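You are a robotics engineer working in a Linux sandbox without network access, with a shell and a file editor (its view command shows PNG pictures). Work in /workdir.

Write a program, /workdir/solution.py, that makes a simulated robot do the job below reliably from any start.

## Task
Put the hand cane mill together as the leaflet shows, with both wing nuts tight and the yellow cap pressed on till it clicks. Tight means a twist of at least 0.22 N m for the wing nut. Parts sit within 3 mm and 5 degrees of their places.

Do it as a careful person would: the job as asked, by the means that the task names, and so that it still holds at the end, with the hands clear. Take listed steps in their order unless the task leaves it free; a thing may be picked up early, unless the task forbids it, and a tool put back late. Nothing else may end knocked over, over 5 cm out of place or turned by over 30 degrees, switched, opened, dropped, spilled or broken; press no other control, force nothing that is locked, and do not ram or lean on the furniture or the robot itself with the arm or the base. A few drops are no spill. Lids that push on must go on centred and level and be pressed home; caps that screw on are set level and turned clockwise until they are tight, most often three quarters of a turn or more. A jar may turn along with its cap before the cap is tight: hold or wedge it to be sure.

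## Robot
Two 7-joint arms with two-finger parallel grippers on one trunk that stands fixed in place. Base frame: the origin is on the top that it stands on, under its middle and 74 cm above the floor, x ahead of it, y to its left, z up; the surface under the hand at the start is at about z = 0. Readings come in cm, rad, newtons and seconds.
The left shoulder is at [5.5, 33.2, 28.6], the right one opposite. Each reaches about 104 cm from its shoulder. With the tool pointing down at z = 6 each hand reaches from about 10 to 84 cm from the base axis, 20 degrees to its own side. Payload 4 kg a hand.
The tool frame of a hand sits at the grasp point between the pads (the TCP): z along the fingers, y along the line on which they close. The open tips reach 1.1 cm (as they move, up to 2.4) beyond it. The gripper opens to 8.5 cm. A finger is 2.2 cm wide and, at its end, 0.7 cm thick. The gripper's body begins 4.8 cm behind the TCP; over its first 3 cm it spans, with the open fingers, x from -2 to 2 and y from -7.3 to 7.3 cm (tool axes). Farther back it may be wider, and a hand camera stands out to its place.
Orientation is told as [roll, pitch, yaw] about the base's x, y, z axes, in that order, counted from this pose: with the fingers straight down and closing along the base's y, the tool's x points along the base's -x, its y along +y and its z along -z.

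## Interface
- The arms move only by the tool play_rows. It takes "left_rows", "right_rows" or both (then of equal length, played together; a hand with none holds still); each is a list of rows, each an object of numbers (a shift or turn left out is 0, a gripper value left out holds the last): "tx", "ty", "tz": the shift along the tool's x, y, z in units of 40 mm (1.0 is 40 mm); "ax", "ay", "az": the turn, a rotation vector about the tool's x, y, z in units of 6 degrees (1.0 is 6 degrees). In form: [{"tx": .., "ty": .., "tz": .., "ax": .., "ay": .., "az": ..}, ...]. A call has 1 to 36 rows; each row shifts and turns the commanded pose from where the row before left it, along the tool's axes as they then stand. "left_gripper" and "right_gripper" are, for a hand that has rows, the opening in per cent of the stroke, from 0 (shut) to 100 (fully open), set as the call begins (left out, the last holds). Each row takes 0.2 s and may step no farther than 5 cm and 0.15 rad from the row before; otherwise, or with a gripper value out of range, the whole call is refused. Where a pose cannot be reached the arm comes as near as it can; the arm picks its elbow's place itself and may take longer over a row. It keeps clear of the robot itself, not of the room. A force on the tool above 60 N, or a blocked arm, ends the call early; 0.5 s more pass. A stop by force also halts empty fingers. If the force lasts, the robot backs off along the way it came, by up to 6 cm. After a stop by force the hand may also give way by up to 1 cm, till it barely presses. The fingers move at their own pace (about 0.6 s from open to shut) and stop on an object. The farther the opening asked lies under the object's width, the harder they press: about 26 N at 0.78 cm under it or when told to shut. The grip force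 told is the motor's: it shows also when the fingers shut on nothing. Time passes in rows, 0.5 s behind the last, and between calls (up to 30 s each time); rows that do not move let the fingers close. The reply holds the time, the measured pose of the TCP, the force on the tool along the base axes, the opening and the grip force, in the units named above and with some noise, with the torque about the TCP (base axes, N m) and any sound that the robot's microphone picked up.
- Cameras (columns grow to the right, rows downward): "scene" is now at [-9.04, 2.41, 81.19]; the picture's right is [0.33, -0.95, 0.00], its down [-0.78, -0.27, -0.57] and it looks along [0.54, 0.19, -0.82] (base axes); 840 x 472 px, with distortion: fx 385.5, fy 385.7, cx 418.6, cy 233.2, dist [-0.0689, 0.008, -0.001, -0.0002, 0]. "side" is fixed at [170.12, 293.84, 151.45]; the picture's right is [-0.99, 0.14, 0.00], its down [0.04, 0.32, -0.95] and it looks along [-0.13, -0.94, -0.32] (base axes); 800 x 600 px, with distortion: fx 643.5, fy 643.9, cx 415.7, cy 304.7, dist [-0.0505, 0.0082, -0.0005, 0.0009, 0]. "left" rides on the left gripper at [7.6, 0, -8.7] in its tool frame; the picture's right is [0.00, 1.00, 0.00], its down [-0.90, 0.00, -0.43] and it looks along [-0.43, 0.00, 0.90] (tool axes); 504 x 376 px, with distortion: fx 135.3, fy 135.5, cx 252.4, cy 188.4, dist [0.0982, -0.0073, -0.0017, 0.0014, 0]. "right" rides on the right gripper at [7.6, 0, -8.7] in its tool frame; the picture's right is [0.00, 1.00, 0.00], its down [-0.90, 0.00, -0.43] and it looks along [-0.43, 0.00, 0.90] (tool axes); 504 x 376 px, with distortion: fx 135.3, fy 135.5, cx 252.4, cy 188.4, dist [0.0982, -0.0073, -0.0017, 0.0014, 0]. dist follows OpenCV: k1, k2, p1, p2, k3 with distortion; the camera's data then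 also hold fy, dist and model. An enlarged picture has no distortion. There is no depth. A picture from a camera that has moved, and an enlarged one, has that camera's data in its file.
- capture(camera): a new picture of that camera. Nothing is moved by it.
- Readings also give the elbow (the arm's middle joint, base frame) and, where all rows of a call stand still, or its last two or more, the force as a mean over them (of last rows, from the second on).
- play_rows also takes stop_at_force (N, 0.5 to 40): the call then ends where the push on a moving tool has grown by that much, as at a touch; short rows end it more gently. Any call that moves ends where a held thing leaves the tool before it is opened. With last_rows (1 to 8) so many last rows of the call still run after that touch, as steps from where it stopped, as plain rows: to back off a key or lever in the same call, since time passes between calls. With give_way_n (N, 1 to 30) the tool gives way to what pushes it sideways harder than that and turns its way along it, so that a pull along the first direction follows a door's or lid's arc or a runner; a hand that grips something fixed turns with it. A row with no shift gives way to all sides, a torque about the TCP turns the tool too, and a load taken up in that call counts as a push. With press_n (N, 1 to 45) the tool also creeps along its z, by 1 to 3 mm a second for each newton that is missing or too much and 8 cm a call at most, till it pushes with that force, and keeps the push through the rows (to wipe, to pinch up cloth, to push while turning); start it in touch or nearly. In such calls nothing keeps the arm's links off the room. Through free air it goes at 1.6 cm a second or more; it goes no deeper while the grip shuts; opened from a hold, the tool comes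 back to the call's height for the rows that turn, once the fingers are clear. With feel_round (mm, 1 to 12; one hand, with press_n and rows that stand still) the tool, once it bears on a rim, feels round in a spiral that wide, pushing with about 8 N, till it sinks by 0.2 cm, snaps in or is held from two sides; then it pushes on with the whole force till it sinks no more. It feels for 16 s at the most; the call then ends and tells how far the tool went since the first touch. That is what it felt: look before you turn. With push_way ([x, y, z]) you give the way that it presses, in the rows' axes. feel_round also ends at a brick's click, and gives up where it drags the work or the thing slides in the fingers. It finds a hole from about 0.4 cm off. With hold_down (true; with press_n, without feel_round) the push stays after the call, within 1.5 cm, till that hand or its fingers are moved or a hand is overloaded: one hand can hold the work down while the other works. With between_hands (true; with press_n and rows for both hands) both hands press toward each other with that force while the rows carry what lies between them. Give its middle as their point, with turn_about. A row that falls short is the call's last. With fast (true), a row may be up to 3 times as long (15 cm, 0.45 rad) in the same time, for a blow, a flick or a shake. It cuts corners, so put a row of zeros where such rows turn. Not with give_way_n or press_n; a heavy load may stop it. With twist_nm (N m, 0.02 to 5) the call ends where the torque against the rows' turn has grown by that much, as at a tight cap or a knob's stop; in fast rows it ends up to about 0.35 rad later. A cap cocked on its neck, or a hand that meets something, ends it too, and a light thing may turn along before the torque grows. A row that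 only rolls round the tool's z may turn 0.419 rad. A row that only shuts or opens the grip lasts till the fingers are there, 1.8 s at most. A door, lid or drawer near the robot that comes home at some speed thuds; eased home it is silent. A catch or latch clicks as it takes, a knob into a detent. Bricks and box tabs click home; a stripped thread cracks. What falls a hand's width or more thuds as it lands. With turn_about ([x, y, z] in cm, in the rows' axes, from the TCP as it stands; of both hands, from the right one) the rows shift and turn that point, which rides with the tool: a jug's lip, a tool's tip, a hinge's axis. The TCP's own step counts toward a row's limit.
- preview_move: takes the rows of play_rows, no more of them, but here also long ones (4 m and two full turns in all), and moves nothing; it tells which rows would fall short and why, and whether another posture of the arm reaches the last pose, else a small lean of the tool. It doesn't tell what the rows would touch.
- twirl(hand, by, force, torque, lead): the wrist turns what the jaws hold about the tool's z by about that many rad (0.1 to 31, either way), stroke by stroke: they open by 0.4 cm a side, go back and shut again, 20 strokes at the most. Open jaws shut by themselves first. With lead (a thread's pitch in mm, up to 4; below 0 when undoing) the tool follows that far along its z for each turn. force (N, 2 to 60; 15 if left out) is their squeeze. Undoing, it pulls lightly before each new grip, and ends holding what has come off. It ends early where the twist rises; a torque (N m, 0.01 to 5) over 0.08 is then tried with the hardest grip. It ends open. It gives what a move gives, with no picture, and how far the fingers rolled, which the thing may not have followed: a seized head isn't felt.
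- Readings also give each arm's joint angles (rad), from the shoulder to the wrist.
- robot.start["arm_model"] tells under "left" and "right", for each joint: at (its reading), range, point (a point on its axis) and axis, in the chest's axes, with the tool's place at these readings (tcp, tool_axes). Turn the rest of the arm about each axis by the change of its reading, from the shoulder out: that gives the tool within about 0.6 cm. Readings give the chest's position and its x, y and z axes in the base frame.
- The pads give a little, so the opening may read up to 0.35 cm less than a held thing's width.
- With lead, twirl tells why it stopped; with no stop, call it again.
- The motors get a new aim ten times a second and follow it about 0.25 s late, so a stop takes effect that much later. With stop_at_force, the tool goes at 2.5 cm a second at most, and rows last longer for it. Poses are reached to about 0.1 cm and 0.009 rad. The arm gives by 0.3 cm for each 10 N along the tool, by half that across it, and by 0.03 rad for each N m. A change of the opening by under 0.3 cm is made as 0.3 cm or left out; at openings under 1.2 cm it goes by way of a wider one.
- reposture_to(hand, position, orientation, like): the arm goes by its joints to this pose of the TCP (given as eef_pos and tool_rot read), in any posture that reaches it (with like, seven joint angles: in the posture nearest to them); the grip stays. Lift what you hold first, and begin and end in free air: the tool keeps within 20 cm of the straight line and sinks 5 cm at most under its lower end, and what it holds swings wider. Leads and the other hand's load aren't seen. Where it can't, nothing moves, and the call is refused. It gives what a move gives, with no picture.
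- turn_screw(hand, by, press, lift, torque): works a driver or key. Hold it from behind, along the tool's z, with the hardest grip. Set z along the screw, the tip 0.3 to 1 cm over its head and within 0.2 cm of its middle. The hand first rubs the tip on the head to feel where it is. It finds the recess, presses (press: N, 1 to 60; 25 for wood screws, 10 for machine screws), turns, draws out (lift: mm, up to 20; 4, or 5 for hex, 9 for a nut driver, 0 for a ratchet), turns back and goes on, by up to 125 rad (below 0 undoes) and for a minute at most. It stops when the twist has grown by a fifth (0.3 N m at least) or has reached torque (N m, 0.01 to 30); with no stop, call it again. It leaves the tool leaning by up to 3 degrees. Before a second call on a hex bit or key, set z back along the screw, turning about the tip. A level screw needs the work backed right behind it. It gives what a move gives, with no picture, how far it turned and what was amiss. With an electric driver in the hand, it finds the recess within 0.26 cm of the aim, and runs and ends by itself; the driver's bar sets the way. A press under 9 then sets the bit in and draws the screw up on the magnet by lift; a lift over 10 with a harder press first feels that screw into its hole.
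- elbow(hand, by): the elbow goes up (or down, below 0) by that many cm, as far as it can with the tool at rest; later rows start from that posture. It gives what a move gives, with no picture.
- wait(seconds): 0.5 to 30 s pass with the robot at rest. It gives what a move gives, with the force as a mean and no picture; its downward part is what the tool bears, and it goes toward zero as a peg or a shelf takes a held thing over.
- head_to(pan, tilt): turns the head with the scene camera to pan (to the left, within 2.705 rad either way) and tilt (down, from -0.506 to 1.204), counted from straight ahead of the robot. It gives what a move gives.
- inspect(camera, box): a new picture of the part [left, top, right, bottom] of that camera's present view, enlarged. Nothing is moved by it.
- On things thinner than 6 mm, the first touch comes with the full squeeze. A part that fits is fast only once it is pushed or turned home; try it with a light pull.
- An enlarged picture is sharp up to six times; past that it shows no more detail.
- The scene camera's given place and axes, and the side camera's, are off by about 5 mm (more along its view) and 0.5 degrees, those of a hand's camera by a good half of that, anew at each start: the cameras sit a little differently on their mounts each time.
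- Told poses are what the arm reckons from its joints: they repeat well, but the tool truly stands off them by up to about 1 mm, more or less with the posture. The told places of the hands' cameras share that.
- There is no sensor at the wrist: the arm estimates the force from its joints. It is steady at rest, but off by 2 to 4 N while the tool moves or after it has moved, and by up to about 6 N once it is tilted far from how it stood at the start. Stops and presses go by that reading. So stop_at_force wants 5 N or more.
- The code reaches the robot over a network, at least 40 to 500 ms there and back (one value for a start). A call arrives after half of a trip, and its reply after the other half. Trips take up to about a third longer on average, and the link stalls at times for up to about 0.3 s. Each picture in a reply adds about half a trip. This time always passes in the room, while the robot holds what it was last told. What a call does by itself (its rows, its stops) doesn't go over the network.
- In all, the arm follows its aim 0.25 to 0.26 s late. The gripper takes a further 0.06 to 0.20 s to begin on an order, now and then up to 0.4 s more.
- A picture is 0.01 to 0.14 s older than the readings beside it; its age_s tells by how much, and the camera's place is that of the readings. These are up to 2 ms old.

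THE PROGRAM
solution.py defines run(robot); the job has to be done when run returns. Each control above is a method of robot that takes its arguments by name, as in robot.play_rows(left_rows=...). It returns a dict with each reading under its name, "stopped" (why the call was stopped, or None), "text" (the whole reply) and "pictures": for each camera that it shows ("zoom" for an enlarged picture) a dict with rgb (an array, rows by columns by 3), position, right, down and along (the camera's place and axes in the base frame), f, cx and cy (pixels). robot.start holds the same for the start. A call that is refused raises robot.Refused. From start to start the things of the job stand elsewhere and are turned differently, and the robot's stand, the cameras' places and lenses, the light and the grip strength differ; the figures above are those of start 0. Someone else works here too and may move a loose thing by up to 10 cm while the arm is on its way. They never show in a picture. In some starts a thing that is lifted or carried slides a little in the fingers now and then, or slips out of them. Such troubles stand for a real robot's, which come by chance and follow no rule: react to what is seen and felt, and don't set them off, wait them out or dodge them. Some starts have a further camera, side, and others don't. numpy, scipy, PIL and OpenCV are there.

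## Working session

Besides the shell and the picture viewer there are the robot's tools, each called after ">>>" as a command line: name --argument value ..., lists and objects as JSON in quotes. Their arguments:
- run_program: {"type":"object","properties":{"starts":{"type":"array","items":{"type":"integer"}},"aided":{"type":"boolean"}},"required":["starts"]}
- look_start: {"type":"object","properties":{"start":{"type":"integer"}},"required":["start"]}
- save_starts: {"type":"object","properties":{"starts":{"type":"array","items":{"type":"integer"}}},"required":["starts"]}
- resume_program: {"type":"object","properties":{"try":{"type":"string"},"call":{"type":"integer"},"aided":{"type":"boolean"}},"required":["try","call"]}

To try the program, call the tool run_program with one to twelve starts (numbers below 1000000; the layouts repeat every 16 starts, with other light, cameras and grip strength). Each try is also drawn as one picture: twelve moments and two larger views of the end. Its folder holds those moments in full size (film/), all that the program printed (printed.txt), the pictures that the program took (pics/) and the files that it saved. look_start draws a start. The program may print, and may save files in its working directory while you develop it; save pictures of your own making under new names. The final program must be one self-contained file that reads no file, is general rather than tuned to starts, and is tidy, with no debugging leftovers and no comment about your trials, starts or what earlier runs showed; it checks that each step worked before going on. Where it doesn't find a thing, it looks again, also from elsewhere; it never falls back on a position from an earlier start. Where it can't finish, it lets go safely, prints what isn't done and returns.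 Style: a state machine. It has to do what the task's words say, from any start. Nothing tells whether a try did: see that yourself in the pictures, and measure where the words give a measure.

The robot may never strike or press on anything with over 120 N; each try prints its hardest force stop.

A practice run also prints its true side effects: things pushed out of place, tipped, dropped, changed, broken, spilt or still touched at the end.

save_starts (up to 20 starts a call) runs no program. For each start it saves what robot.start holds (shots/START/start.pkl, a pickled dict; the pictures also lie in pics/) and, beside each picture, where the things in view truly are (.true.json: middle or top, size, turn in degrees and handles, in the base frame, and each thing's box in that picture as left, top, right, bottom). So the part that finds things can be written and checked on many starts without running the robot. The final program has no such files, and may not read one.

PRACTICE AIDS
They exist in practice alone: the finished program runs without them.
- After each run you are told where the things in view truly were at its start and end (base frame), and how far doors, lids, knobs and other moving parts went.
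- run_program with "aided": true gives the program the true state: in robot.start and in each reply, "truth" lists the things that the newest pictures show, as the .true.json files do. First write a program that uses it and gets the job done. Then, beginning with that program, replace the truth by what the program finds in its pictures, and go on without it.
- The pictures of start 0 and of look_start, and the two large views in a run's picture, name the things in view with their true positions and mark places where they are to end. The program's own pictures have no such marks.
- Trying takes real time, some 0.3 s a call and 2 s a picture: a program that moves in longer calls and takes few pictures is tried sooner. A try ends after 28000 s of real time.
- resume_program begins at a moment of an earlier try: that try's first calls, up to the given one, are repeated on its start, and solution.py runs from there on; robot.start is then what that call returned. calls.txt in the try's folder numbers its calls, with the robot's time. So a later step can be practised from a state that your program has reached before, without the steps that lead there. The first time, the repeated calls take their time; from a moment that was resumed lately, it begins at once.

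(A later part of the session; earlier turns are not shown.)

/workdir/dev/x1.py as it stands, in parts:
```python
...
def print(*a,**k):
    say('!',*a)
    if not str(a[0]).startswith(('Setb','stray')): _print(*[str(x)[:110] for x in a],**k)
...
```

```bash
cd /workdir; cat src/h_plan.py src/j_seats.py src/l_job.py
```

```text
from g_world import *  # DEV


# ----------------------------------------------------------------------------------------------
# Choosing the arm and the hold, and where a part has to be set down to be taken anew
# ----------------------------------------------------------------------------------------------
REGRIP, RAKING = 4.0, 6.0  # the cost of setting a part down on the way, and of dragging it by its top
SHAKY = ((LONG, 0), (SHORT, 0), (NUT, 2))  # rests in which nothing is set down on the table
STRADDLE = 2.4  # the opening that the ways are checked with at least, since the fingers may close round a stud
NUDGES = np.vstack([ring(length, 0, 12) for length in (3.0, 5.5, 9.0)])


class Leg:
    """One carry or drag. grasp: the tool's pose in the thing's frame. end: the thing's pose at the end,
    and rest its way of lying there, or None at its seat."""

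    def __init__(self, arm, hold, grasp, end, rest, dragged=False):
        self.arm, self.hold, self.grasp, self.end, self.rest, self.dragged = arm, hold, grasp, end, rest, dragged


def reach_costs(arm, poses, rise):
    """How hard it is for the arm to come down to each pose from so much higher."""
    margin = np.minimum(arm.postures(poses)[1], arm.postures(shift(z=rise) @ poses)[1])
    return np.where(margin > 0, 2.5 * np.maximum(0, 1 - margin / 0.4) ** 2, np.inf)


def tool_costs(world, relief, tools, hold, rise=7.0, upright=0.5):
    """For each arm, the cost of the hold at each of the tool's poses. upright weighs the tool's lean."""
    costs = np.full((len(world.arms), *tools.shape[:-2]), np.inf)
    usable = (np.abs(tools[..., 2, 1]) < hold.roll) & (tools[..., 2, 2] < -math.cos(hold.lean))
    costs[:, usable] = [reach_costs(arm, tools[usable], rise) for arm in world.arms]
    usable &= np.isfinite(costs).any(0)
    if usable.any():
        tools = tools[usable]
        lean = np.arccos(np.clip(-tools[:, 2, 2], -1, 1))
        failed = sum(np.abs((tools - tool) * (3, 3, 3, 1)).max((1, 2)) < 1.0 for tool in world.shunned)
        crowding = relief.crowding(tools, max(hold.width, STRADDLE * hold.fits), hold.opening)
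        costs[:, usable] += hold.cost + crowding + upright * lean ** 2 + 3.0 * failed
    return costs


def hold_costs(world, relief, kind, poses, sweep=(0.0,), **options):
    """The cost of each hold on the thing at each pose, by pose, arm, hold and turn that leaves it alike.
    The hand has to be able to turn it there through the angles of sweep."""
    placed = np.array([(np.array(poses) @ turn(z=angle))[:, None] @ kind.alike for angle in sweep])
    costs = np.array([tool_costs(world, relief, placed @ hold.pose, hold, **options).max(1) for hold in kind.holds])
    return costs.transpose(2, 1, 0, 3)


def stands(world, relief, thing, nudges=()):
    """The (pose, rest) pairs in which the thing can be set down: at a free spot, nudged, or in the rack."""
    kind = thing.kind
    rests = [rest for rest in range(len(kind.rests)) if (kind, rest) not in SHAKY]
    stops = [(shift(*nudge) @ thing.pose, thing.rest) for nudge in nudges if thing.rest or thing.rest == 0 and kind not in ROLLERS]
    stops += [(shift(*spot) @ pose, rest) for spot in relief.free_spots(world.top) for rest in rests for pose in kind.turns(rest, PI / 4)]
    clear = relief.gaps([pose for pose, _ in stops], kind.cloud)[2] > -0.1 if stops else []
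    stops = [(pose, rest) for (pose, rest), free in zip(stops, clear) if free and world.on_top(apply(pose, kind.cloud[::10]))]
    if kind in ROLLERS and world.rack:
        others = [other.middle for other in world.loose if other is not thing]
        holes = [world.rack.pose @ shift(x=x, z=RACK_TOP - STUB) for x in RACK_HOLES]
        stops += [(hole, 0) for hole in holes if all(np.linalg.norm((other - hole[:3, 3])[:2]) > 6 for other in others)]
    return stops


def pinches(thing):
    """Holds that do for moving the thing as it lies. The less squarely and fully the pads meet it, the worse they are."""
    cloud, found = apply(thing.pose, thing.kind.fine_cloud), []
    lengthwise = heading(np.linalg.eigh(np.cov(cloud[:, :2].T))[1][:, 1])
    for yaw in lengthwise + np.arange(12) * PI / 12:
        local = apply(turn(z=-yaw), cloud)
        for x in np.arange(local[:, 0].min() + 0.5, local[:, 0].max() - 0.4, 0.3 + 0.06 * thing.kind.radius):
            wide = local[np.abs(local[:, 0] - x) < 1.2]
            band = wide[(np.abs(wide[:, 0] - x) < 0.85) & (wide[:, 2] > 0.33)]
            if len(band) < 10:
                continue
            low, high = wide[:, 1].min(), wide[:, 1].max()
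            one, other = band[band[:, 1] < band[:, 1].min() + 0.08], band[band[:, 1] > band[:, 1].max() - 0.08]
            skew = np.linalg.norm(np.maximum(0, np.maximum(one.min(0) - other.max(0), other.min(0) - one.max(0)))[::2]) / (high - low)
            cost = 4 * skew + 3 * (high - low - np.ptp(band[:, 1])) + 0.05 * abs(x - local[:, 0].mean())
            if high - low < 6.5 and cost < 2.5:
                point = x, (low + high) / 2, max(0.11, min(one[:, 2].max(), other[:, 2].max()) - 1.0)
                for hold in holds(math.ceil((high - low) * 5) / 5, point, ANY_TILT[:6], (0, 180), cost=cost):
                    found.append(Hold(inverse(thing.pose) @ turn(z=yaw) @ hold.pose, hold.width, hold.cost, roll=0.35, fits=False))
    itself = Relief([thing.body])
    return [hold for hold in found if itself.gaps([thing.pose @ hold.pose], np.vstack(hand_points(hold.opening + 0.6)))[0, 0] > 0.1]


def rakes(thing):
    """Holds with shut fingers that only bear on the thing's top, to drag it where no finger fits beside it."""
    cloud = apply(thing.pose, thing.kind.fine_cloud)
    top = cloud[cloud[:, 2] > cloud[:, 2].max() - 0.15].mean(0)
    return [Hold(inverse(thing.pose) @ hold.pose, 0.0, RAKING + 2 * np.linalg.norm(aside), fits=False)
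            for aside in (np.zeros(3), *ring(0.7, 0, 6)) for hold in holds(0.0, top + aside, (0, 40, -40), range(0, 360, 30))]


def plan_pinch(world, now, then, thing, stops, remaining):
    """The cost and leg of the best way to one of the stops with a pinch: a drag, or a carry if the thing hangs
    in balance. From each stop the rest of the way costs remaining. now, then: the reliefs at both ends."""
    ends = np.array([pose for pose, _ in stops])
    ways = np.linspace(thing.pose, ends, 7, axis=1)
    unturned = np.abs(ends - thing.pose)[:, :3, :3].max((1, 2)) < 1e-6
    drags = np.flatnonzero(unturned & (np.linalg.norm(ends - thing.pose, axis=(1, 2)) < 10))
    buried = [(now.clearances(ways[end], thing.kind.cloud)[0] < -0.1).sum(1) for end in drags]
    drags = [end for end, counts in zip(drags, buried) if counts.max() <= counts[0]]
    found = [(tool_costs(world, now, thing.pose[None] @ hold.pose, hold), hold) for hold in pinches(thing) + rakes(thing)]
    found.sort(key=lambda pinch: pinch[0].min())
    weight, best = apply(thing.pose, thing.kind.cloud.mean(0)), (np.inf, None)
    for taking, hold in found[:150]:
        tool, costs = thing.pose @ hold.pose, np.full((2, len(world.arms), len(stops)), np.inf)
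        if taking.min() + remaining.min() >= best[0]:
            break
        if hold.width and np.linalg.norm((apply(tool, (0, 0, 1.2)) - weight)[:2]) < 2.2:
            costs[0] = 1.0 + 2 * hold.cost + taking + tool_costs(world, then, ends @ hold.pose, hold)
        if drags:
            across = np.abs(unit((ends[drags] - thing.pose)[:, :3, 3]) @ np.cross(UP, tool[:3, 1]))
            costs[1][:, drags] = tool_costs(world, now, ways[drags] @ hold.pose, hold).max(2) + across
        costs += remaining
        dragged, arm, end = np.unravel_index(costs.argmin(), costs.shape)
        if costs.min() < best[0]:
            best = costs.min(), Leg(world.arms[arm], hold, hold.pose, *stops[end], bool(dragged))
    return best


def plan(world, thing, seat, coming=()):
    """The cost of bringing the thing to the seat, and the first leg. With coming, the bodies that
    are to be fitted before it, that leg only makes it ready."""
    kind, now, then = thing.kind, world.relief(thing), Relief([*world.bodies(thing), *coming])
    taking = hold_costs(world, now, kind, [thing.pose])[0]
    ends = [(pose, None) for pose in seat.poses(world)]
    leaving = hold_costs(world, then, kind, [pose for pose, _ in ends], seat.sweep, rise=seat.rise, upright=seat.upright)
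    leaving[:, :, [not hold.fits for hold in kind.holds]] = np.inf
    totals = taking.min(2) + leaving.min(3) + (np.inf if coming else 0)
    if totals.min() > REGRIP and (stops := stands(world, then, thing, NUDGES)):
        standing = hold_costs(world, then, kind, [pose for pose, _ in stops])
        onward = leaving.min((0, 3))
        for _ in range(3):
            remaining = REGRIP + (standing.min(3) + onward).min((1, 2))
            onward = np.minimum(onward, (standing.min(3) + remaining[:, None, None]).min(0))
        ends, leaving = ends + stops, np.concatenate([leaving, standing + remaining[:, None, None, None]])
        totals = np.concatenate([totals, taking.min(2) + leaving[-len(stops):].min(3)])
        if taking.min() > REGRIP or np.isinf(totals.min()):
            cost, leg = plan_pinch(world, now, then, thing, stops, remaining)
            if cost < totals.min():
                return cost, leg
    end, arm, hold = np.unravel_index(totals.argmin(), totals.shape)
    taken, left = kind.alike[taking[arm, hold].argmin()], kind.alike[leaving[end, arm, hold].argmin()]
    pose, rest = ends[end]
    return totals.min(), Leg(world.arms[arm], kind.holds[hold], taken @ kind.holds[hold].pose, pose @ left @ inverse(taken), rest)


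def plan_aside(world, carry):
    """The best leg that sets the held thing down again, or None."""
    thing, leg = carry.thing, carry.leg
    kind, relief = thing.kind, world.relief(thing)
    stops = stands(world, relief, thing)
    if leg.dragged or not stops:
        return None
    ends = np.array([pose for pose, _ in stops])[:, None] @ kind.alike
    costs = tool_costs(world, relief, ends @ leg.grasp, leg.hold)[world.arms.index(leg.arm)]
    stop, left = np.unravel_index(costs.argmin(), costs.shape)
    return Leg(leg.arm, leg.hold, leg.grasp, ends[stop, left], stops[stop][1]) if np.isfinite(costs.min()) else None


def hemmed_in(world, thing, coming):
    """Whether the thing will be hard to take once the coming bodies stand on the mill, and was not before."""
    fixed = [*world.robot, *(other.body for other in world.things if other not in world.loose)]
    now, then = (hold_costs(world, Relief(bodies), thing.kind, [thing.pose]).min() for bodies in (fixed, [*fixed, *coming]))
    return then >= now + 2.0
from i_rig import *  # DEV


# ----------------------------------------------------------------------------------------------
# The parts' places on the mill, in the leaflet's order
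# ----------------------------------------------------------------------------------------------
class Seat:
    """A part's place in the base's frame. gates: the heights over it at which the part meets a hole or a pin.
    sweep: the angles through which the hand turns it there. upright: how much it matters that the tool
    stands upright. yaws: the ways in which the part may be turned. key: the height at which it meets a
    hexagon. landing: the height at which it comes to rest before it is screwed or pressed home.
    berth: how far beside the place it is brought down, to keep off its neighbours."""

    def __init__(self, kind, place, gates, sweep=(0.0,), upright=1.5, yaws=(0.0,), key=0.0, landing=0.0, berth=(0, 0, 0)):
        self.kind, self.at, self.gates = kind, shift(*place), gates
        self.sweep, self.upright, self.yaws, self.key = sweep, upright, yaws, key
        self.landing, self.berth = landing, berth
        self.rise = gates[0] + 3.0

    def poses(self, world):
        return [world.base.pose @ self.at @ turn(z=yaw) for yaw in self.yaws]


BORES = (0.0, -PITCH, PITCH)
ROLLER_FOOT, PLATE_TOP = BOSS_TOP + FLANGE - STUB, POST_TOP + PLATE_THICKNESS
GEAR_FOOT = PLATE_TOP + FLANGE
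SHORT_TOP, LONG_TOP, SPIGOT_TOP = ROLLER_FOOT + SHORT_HEX, ROLLER_FOOT + LONG_HEX, ROLLER_FOOT + 18.8
CRANK_FOOT, CAP_BORE = GEAR_FOOT + GEAR_HEIGHT, 1.05
WIGGLE = (-0.55, 0.0, 0.55)
MESHING = np.radians((6, 18, 30, 42, 54))  # the turns at which a tooth meets a gap of the middle gear
SEATS = [
    *(Seat(BUSH, (x, 0, BOSS_TOP - NECK), (NECK,)) for x in BORES),
    Seat(GUIDE, (*POCKET, POCKET_FLOOR), (BOSS_TOP - POCKET_FLOOR,)),
    *(Seat(SHORT if x else LONG, (x, 0, ROLLER_FOOT), (STUB,), berth=(0.16 * x, 1.5, 0)) for x in BORES),
    Seat(PLATE, (0, 0, POST_TOP), (SPIGOT_TOP - POST_TOP, STUD_TOP - POST_TOP)),
    *(Seat(BUSH, (x, 0, PLATE_TOP - NECK), ((SHORT_TOP if x else SPIGOT_TOP) - PLATE_TOP + NECK, NECK)) for x in BORES),
    *(Seat(NUT, (x, 0, PLATE_TOP), (STUD_TOP - PLATE_TOP,), np.linspace(0, -4, 9), 1000, np.arange(6) * PI / 6, landing=0.7)
      for x in (-POST, POST)),
    Seat(GEAR, (0, 0, GEAR_FOOT), (SPIGOT_TOP - GEAR_FOOT,), WIGGLE, key=LONG_TOP - GEAR_FOOT),
    *(Seat(GEAR, (x, 0, GEAR_FOOT), (SHORT_TOP - GEAR_FOOT,), WIGGLE, yaws=MESHING, key=SHORT_TOP - GEAR_FOOT) for x in BORES[1:]),
    Seat(CRANK, (0, 0, CRANK_FOOT), (SPIGOT_TOP - CRANK_FOOT,), WIGGLE, key=LONG_TOP - CRANK_FOOT),
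    Seat(CAP, (0, 0, SPIGOT_TOP - CAP_BORE), (CAP_BORE,), upright=1000, landing=0.2),
]
IN_RACK = Seat(SHORT, (0, 0, RACK_TOP - STUB), (STUB,))  # where a roller that lay is stood up
from k_skills import *  # DEV


# ----------------------------------------------------------------------------------------------
# The job as a state machine. Each state does one step and gives the state that follows.
# ----------------------------------------------------------------------------------------------
PATIENCE = 32  # steps that may go wrong or be added for one seat
EARLY_MOVES = 10  # how often parts may be taken before their turn


class Job:
    def __init__(self, robot):
        self.rig = Fitter(robot)
        self.world = self.rig.world
        self.thing = self.leg = self.goal = self.setback = None
        self.near = None  # where a missing part was last known
        self.tools = []  # the tool's poses for the present leg
        self.tries = self.early = 0
        self.faults = Setback, robot.Refused, ValueError  # the last is raised where a picture holds nothing to fit

    @property
    def todo(self):
        return [seat for seat in SEATS if seat not in self.world.seated]

    @property
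    def seat(self):
        return self.todo[0]

    def run(self, state):
        while state:
            try:
                state = state()
            except self.faults as setback:
                print(f"Setback: {setback}")
                self.setback, self.tries = setback, self.tries + 1
                state = self.recover if self.tries <= PATIENCE else self.give_up

    def survey(self):
        self.rig.survey()
        self.near = self.world.base.middle
        self.world.note_top()
        return self.seek

    def seek(self):
        """Looks for what is missing where it was last known, and at the seat that it was bound for."""
        self.rig.seek([self.near], [0.0])
        if self.todo and self.seat.kind in self.world.missing():
            thing = Thing(self.seat.kind, self.seat.poses(self.world)[0])
            if self.rig.find_over(thing, thing.pose, self.seat.gates[0]) > PLAIN:
                self.world.loose.append(thing)
        return self.search if self.world.missing() else self.choose

    def search(self):
        """Looks over the whole table, from above and then from the side."""
        tiles = sorted(apply(self.world.base.pose, TILES), key=lambda tile: np.linalg.norm(tile - self.near))
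        self.rig.seek([self.near], [0.55])
        self.rig.seek(tiles, [0.0, 0.55])
        return self.choose

    def best_step(self):
        """The cost, leg and part of the next step: for a part that is stuck over the next seat, else for
        one that later parts would hem in, else for the best one for that seat."""
        world, todo = self.world, self.todo
        fitting = [thing for thing in world.loose if thing.kind is self.seat.kind]
        stuck = [thing for thing in fitting if np.linalg.norm((thing.pose - self.seat.poses(world)[0])[:2, 3]) < 1.5]
        for thing in world.loose if self.early < EARLY_MOVES and not stuck else ():
            last = max(k for k, seat in enumerate(todo) if seat.kind is thing.kind)
            coming = [(seat.kind.shape, seat.poses(world)[0]) for seat in todo[:last]]
            if hemmed_in(world, thing, coming):
                cost, leg = plan(world, thing, self.seat) if thing in fitting else plan(world, thing, todo[last], coming)
                if np.isfinite(cost):
                    self.early += 1
                    return cost, leg, thing
        plans = [(*plan(world, thing, self.seat), thing) for thing in stuck or fitting]
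        return min(plans, key=lambda option: option[0], default=(np.inf, None, None))

    def choose(self):
        if not self.todo:
            return self.finish
        save_job(self)  # DEV
        cost, self.leg, self.thing = self.best_step()
        log(self.rig, "CHOOSE", None, None, len(self.world.seated), self.seat.kind.name, float(cost), self.leg and (self.thing.kind.name, fmt(self.thing.middle), self.leg.arm.side, self.leg.dragged, round(math.degrees(math.acos(min(1, -(self.thing.pose @ self.leg.grasp)[2, 2])))), self.thing.rest, self.leg.rest), self.rig.link.readings["clock"])  # DEV
        if np.isfinite(cost):
            return self.pick
        self.tries += PATIENCE // 4
        if self.thing is None:
            self.world.loose = [thing for thing in self.world.loose if thing.kind.colour != self.seat.kind.colour]
            raise Setback(f"no {self.seat.kind.name} is to be seen")
        raise Lost(self.thing, self.thing.middle, "cannot be taken as it seems to lie")

    def pick(self):
        self.tools = [self.thing.pose @ self.leg.grasp]
        self.rig.approach(self.thing, self.leg)
        self.rig.take(self.thing, self.leg)
        self.tools = [self.leg.end @ self.leg.grasp]
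        return self.place if self.leg.rest is None else self.restand

    def restand(self):
        self.tries += 1
        self.rig.set_down()
        return self.choose if self.tries <= PATIENCE else self.give_up

    def place(self):
        self.rig.link.sounds.clear()
        self.goal = self.rig.insert(self.seat)
        return self.tighten if self.seat.kind is NUT else self.release

    def tighten(self):
        self.rig.screw_down(self.goal)
        return self.release

    def release(self):
        self.rig.let_go()
        return self.press if self.seat.kind is CAP else self.confirm

    def press(self):
        if not self.rig.clicked():
            self.rig.press_home(self.leg.arm, self.thing)
        return self.confirm

    def confirm(self):
        """Counts the part as seated if it shows at its place. A wing nut has been felt to be tight."""
        thing, kind = self.thing, self.seat.kind
        goal = self.goal @ turn(z=rotvec(inverse(self.goal) @ thing.pose)[2])
        support = self.rig.find_over(thing, goal, 2.0, [self.leg.arm.look(around(thing.corners, 1.5))])
        if kind is not NUT and support < SHOWS + 0.08:
            raise Lost(thing, thing.middle, "is not at its place")
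        if kind is not NUT and thing.pose[2, 3] > goal[2, 3] + 0.45:
            raise Setback(f"the {kind.name} sits too high")
        if kind is CAP and not self.rig.clicked():
            raise Setback("the cap has not clicked")
        thing.pose = self.leg.end @ turn(z=rotvec(inverse(self.leg.end) @ thing.pose)[2])
        self.world.loose.remove(thing)
        self.world.seated[self.seat] = thing
        self.world.shunned, self.tries = [], 0
        return self.review if self.todo and self.seat.kind is PLATE else self.choose

    def review(self):
        """Makes sure that the parts which stand free on the base are still there."""
        while self.rig.review(self.world.unsecured(), apply(self.world.base.pose, 8 * UP)):
            self.near = self.world.base.middle
        return self.seek

    def recover(self):
        """Frees the hand, and forgets the place of a part that has gone astray."""
        rig, carry = self.rig, self.rig.carry
        if self.world.top is None:
            return self.survey
        if not isinstance(self.setback, Changed) or self.tries > PATIENCE // 4:
            self.world.shunned += self.tools
        self.tools = []
        if carry and carry.empty:
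            rig.carry = None
            self.setback = Lost(carry.thing, carry.pose[:3, 3], "has slipped out")
        elif carry and self.seat.kind is NUT and self.leg.rest is None and rig.holds_fast():
            self.goal = shift(*(carry.pose - self.leg.end)[:2, 3]) @ self.leg.end
            return self.tighten
        elif carry:
            self.put_aside()
        if isinstance(self.setback, Lost):
            self.world.forget(self.setback.thing)
            self.near = self.setback.near
        where = self.leg.arm.pose[:3, 3] if self.leg else self.near
        if not isinstance(self.setback, (Lost, Changed)):
            rig.review([thing for thing in self.world.loose if np.linalg.norm((thing.middle - where)[:2]) < 18], where * (1, 1, 0))
        return self.review if np.linalg.norm((self.world.base.middle - where)[:2]) < 25 else self.seek

    def put_aside(self):
        leg = plan_aside(self.world, self.rig.carry)
        if leg is None:
            raise Setback("there is no place to set the part down")
        self.rig.carry.leg = leg
        self.rig.set_down()

    def give_up(self):
        for step in (self.put_aside, self.rig.let_go):
            with contextlib.suppress(*self.faults):
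                if self.rig.carry:
                    step()
        return self.finish

    def finish(self):
        for arm in self.rig.arms:
            with contextlib.suppress(*self.faults):
                if not arm.parked:
                    self.rig.park(arm)
        left = [seat.kind.name for seat in self.todo]
        print("Not fitted: " + ", ".join(left) if left else "The mill is put together.")


def run(robot):
    job = Job(robot)
    job.run(job.survey)
```

```bash
cd /workdir; cat src/k_skills.py; cat dev/hooks.py dev/x1.py dev/res.sh dev/s.sh
```

```text
from j_seats import *  # DEV


# ----------------------------------------------------------------------------------------------
# Taking, setting down and fitting parts
# ----------------------------------------------------------------------------------------------
TOUCH = 8.0  # N
IN_FINGERS = np.array([0.25, 0.05, 0.25, 0.01, 0.06, 0.02])  # how far off a held thing may be, in the tool's axes
ASKEW = (-0.15, 0, 0.15), np.linspace(-0.75, 0.75, 11), np.linspace(-0.45, 0.45, 7)  # how it may turn when it is knocked
MILL_DOUBT = np.array([0.15, 0.15, DEPTH_DOUBT, 0, 0, 0.003])
SEAT_DOUBT = np.array([0.1, 0.1, 0.3, 0.02, 0.02, 0.1])
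PECKS = [np.zeros(3), np.zeros(3), *ring(0.25, 0, 4)]
THREAD_PITCH, THREAD_LENGTH = 0.125, 0.75
TIGHT = 0.45  # N m, with room for the arm's error of reckoning
HARDEST_PRESS = 50.0  # N


class Changed(Setback):
    """A closer look has shown that the plan was made on a wrong belief."""


class Lost(Setback):
    """A thing is not where it should be. near: where to look for it first."""

    def __init__(self, thing, near, how):
        super().__init__(f"the {thing.kind.name} {how}")
        self.thing, self.near = thing, near


class Carry:
    """A thing in an arm's fingers, on one leg of its way."""

    def __init__(self, thing, leg):
        self.thing, self.leg, self.arm = thing, leg, leg.arm
        self.grasp = inverse(thing.pose) @ leg.arm.pose

    @property
    def pose(self):
        """Where the thing is now."""
        self.thing.pose = self.arm.pose @ inverse(self.grasp)
        return self.thing.pose

    @property
    def empty(self):
        return self.arm.width < 0.3

    def over(self, goal):
        return self.pose[2, 3] - goal[2, 3]

    def beside(self, goal):
        return np.linalg.norm((self.pose - goal)[:2, 3]) > 0.5


class Fitter(Rig):
    """The rig with the skills that the assembly takes."""
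    carry = None

    def clear_above(self, thing, tool, hold):
        """The tool's pose lifted till the finger tips stand over the thing."""
        lowest = apply(tool, hand_points(hold.width, hold.opening)[0])[:, 2].min()
        return shift(z=thing.corners[:, 2].max() + 1.5 - lowest) @ tool

    def sight(self, arm, thing, span=1.2):
        """Looks for the thing near where it should lie, and notes where it truly does."""
        extent = apply(thing.pose, LONG.corners) if thing.kind in ROLLERS else thing.corners
        view, screens, middle = arm.look(around(extent, span)), self.world.bodies(thing), shift(*thing.middle)
        poses = [moved(thing.pose, (0, 0, 0, 0, 0, angle), middle) for angle in np.radians((0, -12, 12, -24, 24) if thing.period else (0,))]
        seen, kind = closest_fit(view, thing, poses, span, screens), thing.kind
        log(self, "sight", view, [seen.body], seen.score, delta(thing.pose, seen.pose))  # DEV
        if seen.score < PLAIN:
            other = other_ways(view, thing, 2 * span, screens)
            log(self, "other", view, [other.body], other.score, other.rest, delta(thing.pose, other.pose))  # DEV
            if other.score > max(seen.score + 0.15, SHOWS + 0.1) and view.clear(other.middle[None])[0]:
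                thing.pose, thing.rest = other.pose, other.rest
                raise Changed(f"the {kind.name} lies another way")
        if seen.score < SHOWS:
            raise Lost(thing, thing.middle, "is not where it was")
        thing.pose = seen.pose
        if kind in ROLLERS:
            thing.longness = longness([view], thing, screens)
            log(self, "longness", None, None, kind.name, thing.longness)  # DEV
            self.world.sort_rollers()
        if thing.kind is not kind:
            raise Changed(f"that is not the {kind.name}")

    def approach(self, thing, leg):
        self.travel(leg.arm, self.clear_above(thing, thing.pose @ leg.grasp, leg.hold), leg.hold.opening)
        self.sight(leg.arm, thing)

    def take(self, thing, leg):
        """Picks the thing up."""
        arm, hold, tool = leg.arm, leg.hold, thing.pose @ leg.grasp
        above = self.clear_above(thing, tool, hold)
        arm.follow([above, above, tool], stop_at_force=TOUCH)
        log(self, "down", None, None, delta(tool, arm.pose))  # DEV
        if np.linalg.norm((arm.pose - tool)[:3, 3]) > 0.5:
            arm.follow([above] * 2, pace=2.0)
            raise Lost(thing, thing.middle, "could not be reached")
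        arm.grip(0)
        self.carry = Carry(thing, leg)
        if leg.dragged: log(self, "pinch", arm.look(around(thing.corners, 1)), [thing.body], arm.width, hold.width, hold.cost)  # DEV
        if not leg.dragged:
            if arm.follow([shift(z=3) @ arm.pose] * 3, pace=1.5, stop_at_force=25) and not self.carry.empty:
                raise Setback(f"the {thing.kind.name} does not lift freely")
            self.check()

    def check(self, points=()):
        """Looks at the held thing, and at the points, and notes how it now sits in the fingers. Gives the view."""
        carry = self.carry
        arm, thing, pose = carry.arm, carry.thing, carry.pose
        if carry.empty:
            raise Setback(f"the {thing.kind.name} is not in the fingers")
        if arm.width < carry.leg.hold.width - 0.6:
            raise Setback(f"the {thing.kind.name} has turned in the fingers")
        view, pads = arm.look([*around(thing.corners, 0.6), *points]), arm.pose @ shift(z=1.2)
        shape, across, screens = thing.kind.shape, pads[:3, [0, 2]].T, [(self.world.mill(), self.world.base.pose)]
        if len(edge_hits([view], shape, pose, screens)) < 40:
            return view
        poses = [moved(pose, (0, 0, 0, 0, angle, 0), pads) for angle in np.linspace(-0.36, 0.36, 9)]
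        poses = [pose, *(slid for _, slid in search(view, shape, poses, 1.0, across, keep=2, screens=screens))]
        support, found = best_fit(view, shape, poses, IN_FINGERS, pads, screens, trust=0.08)
        if support < PLAIN:
            poses = [moved(pose, (0, 0, 0, *turns), pads) for turns in itertools.product(*ASKEW)]
            poses = [slid for _, slid in search(view, shape, poses, 1.2, across, keep=6, screens=screens)]
            other, askew = best_fit(view, shape, [found, *poses], 2 * IN_FINGERS, pads, screens)
            log(self, "askew", view, [(shape, askew)], support, other, delta(np.eye(4), inverse(pads) @ askew @ inverse(pose) @ pads))  # DEV
            if other > max(support + 0.12, PLAIN):
                support, found = other, askew
        log(self, "check", view, [(thing.kind.shape, found)], support, delta(np.eye(4), inverse(pads) @ found @ inverse(pose) @ pads), arm.width, arm.reading("contact_force")[2])  # DEV
        if support < 0.7 * SHOWS:
            raise Setback(f"the {thing.kind.name} has turned in the fingers")
        thing.pose, carry.grasp = found, inverse(found) @ arm.pose
        return view

    def bring(self, pose):
        self.travel(self.carry.arm, pose @ self.carry.grasp, load=self.carry)

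    def aim(self, gate):
        """Where the leg truly ends for this arm, from a look at the held thing and the mill or rack together."""
        world, thing, leg = self.world, self.carry.thing, self.carry.leg
        view = self.check(apply(leg.end, ring(min(thing.kind.radius + 2.5, 7.0), gate, 8)))
        shape, pose = (world.mill(), world.base.pose) if leg.rest is None else world.rack.body
        if thing.kind is CAP:  # it fits closely, and the crank's hub shows how the shaft leans in its bushes
            shape, pose = world.seated[SEATS[-2]].body
        screens = [thing.body, *world.robot]
        poses = [pose, *(place for _, place in search(view, shape, [pose], 0.6, screens=screens))]
        support, found = best_fit(view, shape, poses, MILL_DOUBT, shift(*leg.end[:3, 3]), screens)
        log(self, "aim", view, [(shape, found), thing.body], support, delta(leg.end, found @ inverse(pose) @ leg.end))  # DEV
        if leg.rest is not None and support < 0.6 * SHOWS:
            raise Lost(world.rack, world.rack.middle, "is not where it was")
        return found @ inverse(pose) @ leg.end

    def line_up(self, target):
        """Brings the held thing's origin to the target's. Turns too small for the arm to follow are left out."""
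        carry = self.carry
        for attempt in range(4):
            off = target[:3, 3] - carry.pose[:3, 3]
            if attempt == 0 and np.linalg.norm(rotvec(inverse(carry.pose) @ target)) > min(0.012, 0.1 / carry.thing.kind.radius):
                tool = target @ carry.grasp
            elif np.linalg.norm(off[:2]) > 0.05 or abs(off[2]) > 0.2:
                tool = shift(*off) @ carry.arm.pose
            else:
                break
            if carry.arm.follow([tool], pace=0.7, stop_at_force=BUMP):
                break
        log(self, "line", None, None, attempt, delta(target, carry.pose))  # DEV

    def lower(self, goal, height, force=TOUCH):
        """Lowers the held thing straight to that height over the goal, slowly at first, unless it meets something."""
        carry = self.carry
        drop, tool = carry.over(goal) - height, carry.arm.pose
        poses = [shift(z=-depth) @ tool for depth in (*np.arange(0.15, min(drop, 0.8), 0.15), drop)]
        carry.arm.follow(poses, pace=0.4, stop_at_force=force)
        log(self, "lower", None, None, carry.over(goal))  # DEV

    def insert(self, seat):
        """Brings the held thing down through the seat's gates, till it is at least so far in that it would
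        drop home. Gives the seat's pose as the arm found it."""
        carry = self.carry
        self.bring(shift(*self.world.base.pose[:3, :3] @ seat.berth) @ shift(z=seat.gates[0] + 2.0) @ carry.leg.end)
        for gate, below in zip(seat.gates, (*seat.gates[1:], None)):
            height = seat.landing if below is None else below + 1.4
            for peck in PECKS:
                goal = self.aim(gate)
                if peck is PECKS[0]: peck = peck + NOISE * np.random.randn(3) * (1, 1, 0)  # DEV
                self.line_up(shift(*peck) @ shift(z=gate + 0.4) @ goal)
                self.work_down(goal, height, seat.key)
                if carry.over(goal) < max(height + 0.3, min(gate / 2, 0.75)) and not carry.beside(goal):
                    break
                carry.arm.follow([shift(z=gate + 0.9 - carry.over(goal)) @ carry.arm.pose] * 2, pace=0.8)
            else:
                raise Setback(f"the {carry.thing.kind.name} does not go in")
        return goal

    def work_down(self, goal, height, key):
        """Lowers the held thing to that height over the goal. Where it is stopped, it is turned to and fro
        so that its bore finds the hexagon, or moved round till it finds the hole."""
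        carry, arm, hopeful, wiggled = self.carry, self.carry.arm, True, False
        for _ in range(4):
            self.lower(goal, height - 0.4)
            if carry.empty:
                raise Setback(f"the {carry.thing.kind.name} is not in the fingers")
            if carry.over(goal) < height + 0.3 or not hopeful:
                break
            wiggled = not wiggled and carry.over(goal) < key + 0.2
            if wiggled:
                stopped = arm.circle([WIGGLE[0], WIGGLE[-1], 0.0], carry.pose[:3, 3], press_n=5)
            else:
                stopped = arm.press([arm.pose] * 2, press_n=8, feel_round=2.5)
                hopeful = bool(stopped)
            log(self, "wiggle" if wiggled else "feel", None, None, stopped and stopped[30:75], delta(goal, carry.pose))  # DEV
            self.check()
            if carry.beside(goal):
                break
            self.level()

    def level(self):
        """Sets the held thing upright about its origin, if it has tipped in the fingers."""
        pose = self.carry.pose
        if np.linalg.norm(pose[:2, 2]) > 0.02:
            upright = shift(*pose[:3, 3]) @ turn(z=heading(pose[:3, 0]))
            self.carry.arm.follow([upright @ self.carry.grasp], pace=0.4, stop_at_force=BUMP)
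            log(self, "level", None, None, delta(upright, pose), delta(upright, self.carry.pose))  # DEV

    def holds_fast(self):
        """Tries the held thing with a light pull."""
        arm = self.carry.arm
        tool = arm.pose
        stopped = arm.follow([shift(z=0.9) @ tool], pace=0.15, stop_at_force=6.0)
        log(self, "pull", None, None, stopped and stopped[:90], delta(tool, arm.pose), arm.reading("contact_force"))  # DEV
        return bool(stopped) and arm.pose[2, 3] < tool[2, 3] + 0.6

    def screw_down(self, goal):
        """Starts the held wing nut on its thread and turns it by half turns till it twice resists the twist.
        The pads hold its hub, and their edges drive its wings."""
        carry = self.carry
        arm, hold, stud = carry.arm, carry.leg.hold.pose, goal[:3, 3] + np.clip((carry.pose - goal)[:3, 3] / 2, -0.1, 0.1)
        start = turn(z=heading((carry.leg.end @ carry.leg.grasp @ inverse(hold))[:3, 0])) @ hold
        angle = wrap(rotvec(inverse(start) @ arm.pose)[2] - 2) + 2
        arm.circle([min(angle - PI, -0.1)], stud, press_n=6)
        carry.grasp = hold
        angle, total, resisted = max(PI, angle + 0.1), PI, False
        for stroke in range(22):
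            back = PI if angle > PI - 0.2 else 0.0
            angle -= back
            foot = goal[2, 3] + max(0.0, THREAD_LENGTH - THREAD_PITCH * total / FULL)
            tool = shift(*stud[:2], foot) @ turn(z=-angle) @ start
            arm.grip(5.6)
            arm.circle([back], stud)
            arm.follow([tool])
            arm.grip(0)
            if not 0.3 < arm.width < 3.3:
                self.let_go()
                raise Lost(carry.thing, stud, "is not on its stud")
            stopped = arm.circle([min(angle - PI, -0.8)], stud, 0.1, twist_nm=TIGHT)
            gone = wrap(rotvec(inverse(tool) @ arm.pose)[2] - PI / 2) + PI / 2
            angle, total = angle + gone, total + gone
            if stopped or stroke == 0: log(self, "stroke", None, None, stopped and stopped[:60], gone, total / FULL, arm.width, (arm.pose - tool)[:3, 3], arm.reading("contact_force"))  # DEV
            if stopped and resisted and gone < 0.7:
                return
            if stroke == 2 and not self.holds_fast():
                raise Setback("the wing nut has not found its thread")
            resisted = bool(stopped)
        raise Setback("the wing nut does not get tight")

    def clicked(self):
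        return any("snap" in sound or "click" in sound for sound in self.link.sounds)

    def press_home(self, arm, cap):
        """Presses on the cap's top with shut fingers, a little harder each time, till it clicks."""
        top = shift(*cap.middle[:2], cap.corners[:, 2].max() + tip_reach(0) + 0.6) @ turn(z=heading(-arm.pose[:3, 0])) @ DOWN
        arm.follow([shift(z=1) @ top] * 3, opening=0)
        arm.follow([top])
        idle = arm.reading("contact_force")[2]
        while not self.clicked() and arm.reading("contact_force")[2] - idle < HARDEST_PRESS and arm.pose[2, 3] > top[2, 3] - 2.0:
            if arm.follow([shift(z=-0.2) @ arm.pose] * 2):
                break
        log(self, "press", None, None, self.link.sounds, arm.reading("contact_force")[2] - idle, delta(top, arm.pose))  # DEV
        arm.follow([shift(z=3) @ top] * 2, pace=2.0, opening=LOOKING_WIDTH)

    def let_go(self):
        """Opens the fingers and lifts them clear."""
        carry, self.carry = self.carry, None
        carry.thing.pose = carry.pose
        carry.arm.grip(carry.leg.hold.opening)
        carry.arm.follow([self.clear_above(carry.thing, carry.arm.pose, carry.leg.hold)] * 3, pace=2.0)

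    def find_over(self, thing, goal, height, first=()):
        """Looks for the thing at the goal or up to that height over it, in the first views or else from
        elsewhere. Notes its pose, and gives the support of its edges."""
        kind, screens, readings = thing.kind, self.world.bodies(thing), []
        turns = [angle for angle in np.arange(-8, 9) * min(0.2, 0.6 / kind.spread(0)) if abs(angle) <= kind.rests[0][1] / 2]
        raised = [shift(z=rise) @ goal @ turn(z=angle) for rise in np.arange(0, height + 0.1, 0.2) for angle in turns]
        for view in itertools.chain(first, self.looks_at([thing, Thing(kind, raised[-1])], thing.middle)):
            poses = [goal, *(pose for _, pose in search(view, kind.shape, raised, 0.1 if view in first else 0.3, keep=3, screens=screens))]
            support, pose = best_fit(view, kind.shape, poses, SEAT_DOUBT, None, screens)
            readings.append((support * (pose[2, 3] > goal[2, 3] - 0.45), pose))
            log(self, "sits", view, [(kind.shape, readings[-1][1])], readings[-1][0], delta(goal, readings[-1][1]))  # DEV
            if readings[-1][0] > PLAIN:
                break
        support, thing.pose = max(readings, key=lambda reading: reading[0])
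        thing.rest = 0
        return support

    def set_down(self):
        """Sets the held thing down where its leg ends, or drags it there."""
        thing, leg = self.carry.thing, self.carry.leg
        if leg.dragged and leg.hold.width:
            leg.arm.follow([shift(*(leg.end - thing.pose)[:2, 3], 0.1) @ leg.arm.pose] * 2, pace=0.5, stop_at_force=15)
        elif leg.dragged:
            leg.arm.press([leg.arm.pose] * 5 + [shift(*(leg.end - thing.pose)[:2, 3]) @ leg.arm.pose], pace=0.4, press_n=6)
        elif thing.kind in ROLLERS and leg.rest == 0:
            self.insert(IN_RACK)
        else:
            self.bring(shift(z=3.0) @ leg.end)
            with contextlib.suppress(Setback):
                self.check()
                self.line_up(shift(z=0.5) @ leg.end)
            self.lower(leg.end, -0.15, 6.0)
        self.let_go()
        thing.pose, thing.rest = shift(*(thing.pose - leg.end)[:2, 3]) @ leg.end, leg.rest
        self.sight(leg.arm, thing)
import pickle,io,sys,time
np.set_printoptions(precision=2,suppress=True,linewidth=200)
def _names():
    g=globals(); return {id(v):k for k,v in g.items() if isinstance(v,(type,Kind,Shape)) or type(v).__name__=='function'}|{id(h):('H',k,i) for k,v in g.items() if isinstance(v,Kind) for i,h in enumerate(v.holds)}|{id(v.shape):('S',k) for k,v in g.items() if isinstance(v,Kind)}|{id(h):('E',i) for i,h in enumerate(g.get('SEATS',()))}
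def snapshot(obj,path,robot=None):
    N=_names()
    class P(pickle.Pickler):
        def persistent_id(s,o):
            if robot is not None and o is robot: return 'ROBOT'
            if type(o).__name__=='View': return ('V',cv2.imencode('.png',o.rgb)[1],o.focal,o.middle,o.pose,o.screens)
            return N.get(id(o))
    P(open(path,'wb')).dump(obj)
def restore(path,robot=None):
    g=globals()
    class U(pickle.Unpickler):
        def persistent_load(s,k):
            if k=='ROBOT': return robot
            if isinstance(k,str): return g[k]
            if k[0]=='V': return View(dict(rgb=k[1] if k[1].ndim==3 else cv2.imdecode(k[1],1),f=k[2],cx=k[3][0],cy=k[3][1]),k[4],k[5])
            if k[0]=='E': return g['SEATS'][k[1]]
            return g[k[1]].holds[k[2]] if k[0]=='H' else g[k[1]].shape
    return U(open(path,'rb')).load()
_call=Link.call
def _counted(self,control,**kw):
    self.n=getattr(self,'n',0)+1
    r=_call(self,control,**kw)
    for l in r['text'].splitlines():
        if l.startswith('heard') or (l.startswith('stopped') and 'as much as was asked' not in l and 'torque grew' not in l and 'it sank' not in l): say(self.n,'*',r['clock'],l[:170])
    return r
Link.call=_counted
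def delta(a,b): return np.r_[(b[:3,3]-a[:3,3]),rotvec(b@inverse(a))*100].round(2)
Arm.fence=None
NOISE=0.0
def fmt(x):
    if isinstance(x,np.ndarray): return '['+' '.join(f'{v:.2f}'.replace('0.','.',1) if abs(v)<1 else f'{v:.1f}' for v in x)+']'
    return f'{x:.2f}' if isinstance(x,float) else str(x)
_out=[]
def say(*a):
    with open('log.txt','a') as f: f.write(' '.join(map(str,a))+'\n')
_print=print
def print(*a,**k):
    say('!',*a)
    if not str(a[0]).startswith(('Setb','stray')): _print(*[str(x)[:110] for x in a],**k)
def log(rig,what,view,items,*values):
    say(rig.link.n,what,*map(fmt,values))
    if view is None: return
    im=cv2.resize(view.rgb,None,fx=1.5,fy=1.5,interpolation=cv2.INTER_CUBIC).copy()
    for shape,pose in items:
        _,px,_=view.trace(shape,pose,5.0,[o for o in items if o[0] is not shape])
        for u,v in (px+0.5)*1.5-0.5: cv2.circle(im,(int(round(u)),int(round(v))),1,(255,0,255),-1)
    cv2.imwrite(f'{rig.link.n:03d}_{what}.jpg',im[...,::-1])
    snapshot((view,items),f'{rig.link.n:03d}_{what}.pkl')
def save_job(job):
    s,job.setback=job.setback,None
    snapshot(job,f'job{job.rig.link.n:03d}.pkl',job.rig.link.robot); job.setback=s
def resume(path,robot):
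    job=restore('/workdir/runs/'+path,robot); job.rig.link.readings.update(robot.start); return job
def guarded(f,robot):
    import traceback
    try: f(robot)
    except Exception as e: say(traceback.format_exc()); _print('CRASH',repr(e)[:200])
_run=run
def run(robot): guarded(_run,robot)
Link.n=0
#!/bin/bash
# dev/res.sh try call [limit] : build a solution that resumes the job snapshot
echo "JOB='$1/job$(printf %03d $2).pkl'; LIMIT=${3:-999}" > /tmp/job.py; python3 /workdir/dev/build.py dev/hooks.py dev/x1.py /tmp/job.py dev/r.py
#!/bin/bash
python3 /workdir/dev/sum.py "$@" | sed -E 's/\[[0-9]+ s[0-9]+\] (left|right) arm was stopped[^;]*; //g; s/stopped in row ([0-9]+) \((left|right) hand\): the held thing[^;]*/SLIP r\1/g; s/\[[0-9]+ s[0-9]+\] heard: thud; //g; s/\[[0-9]+ s[0-9]+\] twisted; //g'
```

```bash
cd /workdir; cut -c1-210 runs/059_start82/calls.txt | sed -n 486,722p | awk '{printf "%s:%s:%s  ", $1,$2,$4} END {print ""}'
```

```text
486:1349.3:play_rows  487:1350.8:play_rows  488:1351.9:play_rows  489:1353.4:play_rows  490:1354.8:play_rows  491:1356.1:play_rows  492:1357.7:play_rows  493:1358.1:inspect  494:1363.7:play_rows  495:1365.2:play_rows  496:1365.5:inspect  497:1373.4:play_rows  498:1374.8:play_rows  499:1375.2:inspect  500:1378.3:play_rows  501:1379.5:play_rows  502:1382.0:play_rows  503:1382.4:inspect  504:1387.7:play_rows  505:1390.8:play_rows  506:1391.2:inspect  507:1393.5:play_rows  508:1395.1:play_rows  509:1396.7:play_rows  510:1398.3:play_rows  511:1398.7:inspect  512:1403.8:play_rows  513:1406.8:play_rows  514:1407.2:inspect  515:1410.5:play_rows  516:1412.3:play_rows  517:1414.8:play_rows  518:1415.1:inspect  519:1420.7:play_rows  520:1422.9:elbow  521:1424.3:play_rows  522:1424.7:inspect  523:1427.0:play_rows  524:1428.0:play_rows  525:1430.0:play_rows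  526:1431.2:play_rows  527:1432.8:play_rows  528:1433.2:inspect  529:1439.5:play_rows  530:1444.2:play_rows  531:1444.5:inspect  532:1447.7:play_rows  533:1449.2:play_rows  534:1451.7:play_rows  535:1452.0:inspect  536:1458.5:play_rows  537:1459.9:play_rows  538:1460.3:inspect  539:1462.5:play_rows  540:1463.5:play_rows  541:1464.6:play_rows  542:1465.7:play_rows  543:1467.9:play_rows  544:1480.5:play_rows  545:1480.9:inspect  546:1483.1:play_rows  547:1483.4:inspect  548:1487.0:play_rows  549:1489.3:play_rows  550:1506.7:play_rows  551:1507.2:inspect  552:1508.9:play_rows  553:1510.5:play_rows  554:1512.0:play_rows  555:1512.4:inspect  556:1514.0:play_rows  557:1515.2:play_rows  558:1516.2:play_rows  559:1517.3:play_rows  560:1519.4:play_rows  561:1524.8:play_rows  562:1525.1:inspect  563:1527.0:play_rows  564:1529.1:play_rows  565:1537.7:play_rows  566:1540.5:play_rows  567:1546.2:play_rows  568:1547.6:reposture_to  569:1553.3:play_rows  570:1555.6:play_rows  571:1557.9:play_rows  572:1563.7:play_rows  573:1565.1:reposture_to  574:1571.1:play_rows  575:1573.4:play_rows  576:1575.8:play_rows  577:1581.5:play_rows  578:1582.9:reposture_to  579:1588.7:play_rows  580:1590.9:play_rows  581:1593.4:play_rows  582:1599.2:play_rows  583:1600.6:reposture_to  584:1606.3:play_rows  585:1608.6:play_rows  586:1610.7:play_rows  587:1616.5:play_rows  588:1617.9:reposture_to  589:1623.6:play_rows  590:1625.8:play_rows  591:1627.9:play_rows  592:1633.7:play_rows  593:1635.1:reposture_to  594:1640.9:play_rows  595:1643.2:play_rows  596:1645.5:play_rows  597:1651.3:play_rows  598:1652.7:reposture_to  599:1658.3:play_rows  600:1660.4:play_rows  601:1662.9:play_rows  602:1668.7:play_rows  603:1670.0:reposture_to  604:1675.8:play_rows  605:1677.9:play_rows  606:1680.3:play_rows  607:1686.2:play_rows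  608:1687.3:reposture_to  609:1693.0:play_rows  610:1695.5:play_rows  611:1698.0:play_rows  612:1703.8:play_rows  613:1705.2:reposture_to  614:1710.9:play_rows  615:1713.0:play_rows  616:1715.0:play_rows  617:1720.8:play_rows  618:1722.1:reposture_to  619:1727.8:play_rows  620:1730.1:play_rows  621:1732.6:play_rows  622:1738.3:play_rows  623:1739.5:reposture_to  624:1745.3:play_rows  625:1747.4:play_rows  626:1749.7:play_rows  627:1755.5:play_rows  628:1756.9:reposture_to  629:1762.7:play_rows  630:1764.9:play_rows  631:1767.2:play_rows  632:1773.0:play_rows  633:1774.4:reposture_to  634:1780.2:play_rows  635:1782.5:play_rows  636:1784.6:play_rows  637:1790.3:play_rows  638:1791.7:reposture_to  639:1797.5:play_rows  640:1799.8:play_rows  641:1802.3:play_rows  642:1808.1:play_rows  643:1809.4:reposture_to  644:1815.3:play_rows  645:1817.7:play_rows  646:1820.3:play_rows  647:1826.1:play_rows  648:1827.6:reposture_to  649:1833.4:play_rows  650:1835.6:play_rows  651:1838.1:play_rows  652:1844.0:play_rows  653:1845.1:reposture_to  654:1850.9:play_rows  655:1853.2:play_rows  656:1855.5:play_rows  657:1861.3:play_rows  658:1862.8:reposture_to  659:1868.5:play_rows  660:1870.7:play_rows  661:1873.2:play_rows  662:1878.9:play_rows  663:1880.3:reposture_to  664:1886.2:play_rows  665:1888.2:play_rows  666:1890.8:play_rows  667:1896.6:play_rows  668:1897.9:reposture_to  669:1904.1:play_rows  670:1906.4:play_rows  671:1908.7:play_rows  672:1914.5:play_rows  673:1915.9:reposture_to  674:1921.6:play_rows  675:1923.9:play_rows  676:1926.4:play_rows  677:1932.2:play_rows  678:1933.3:reposture_to  679:1939.0:play_rows  680:1941.3:play_rows  681:1943.6:play_rows  682:1949.5:play_rows  683:1950.5:reposture_to  684:1956.3:play_rows  685:1958.6:play_rows  686:1961.2:play_rows  687:1967.0:play_rows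  688:1968.3:reposture_to  689:1974.1:play_rows  690:1976.4:play_rows  691:1978.7:play_rows  692:1984.4:play_rows  693:1985.8:reposture_to  694:1991.6:play_rows  695:1993.8:play_rows  696:1996.7:play_rows  697:2002.4:play_rows  698:2003.5:reposture_to  699:2009.3:play_rows  700:2012.3:play_rows  701:2015.5:play_rows  702:2021.3:play_rows  703:2022.3:reposture_to  704:2028.1:play_rows  705:2030.3:play_rows  706:2032.5:play_rows  707:2038.3:play_rows  708:2039.7:reposture_to  709:2045.5:play_rows  710:2047.6:play_rows  711:2050.0:play_rows  712:2055.8:play_rows  713:2056.9:reposture_to  714:2062.6:play_rows  715:2065.2:play_rows  716:2070.9:play_rows  717:2072.2:reposture_to  718:2078.0:play_rows  719:2079.2:play_rows  720:2080.6:play_rows  721:2088.6:play_rows  722:2090.1:play_rows  
```

```bash
cd /workdir; cat > solution.py <<'EOF'
def run(robot):
    s = robot.start
    print(s["text"][:1500])
    for k in s:
        if k.startswith("left"):
            print(k, s[k])
EOF
```

```text
(no output)
```

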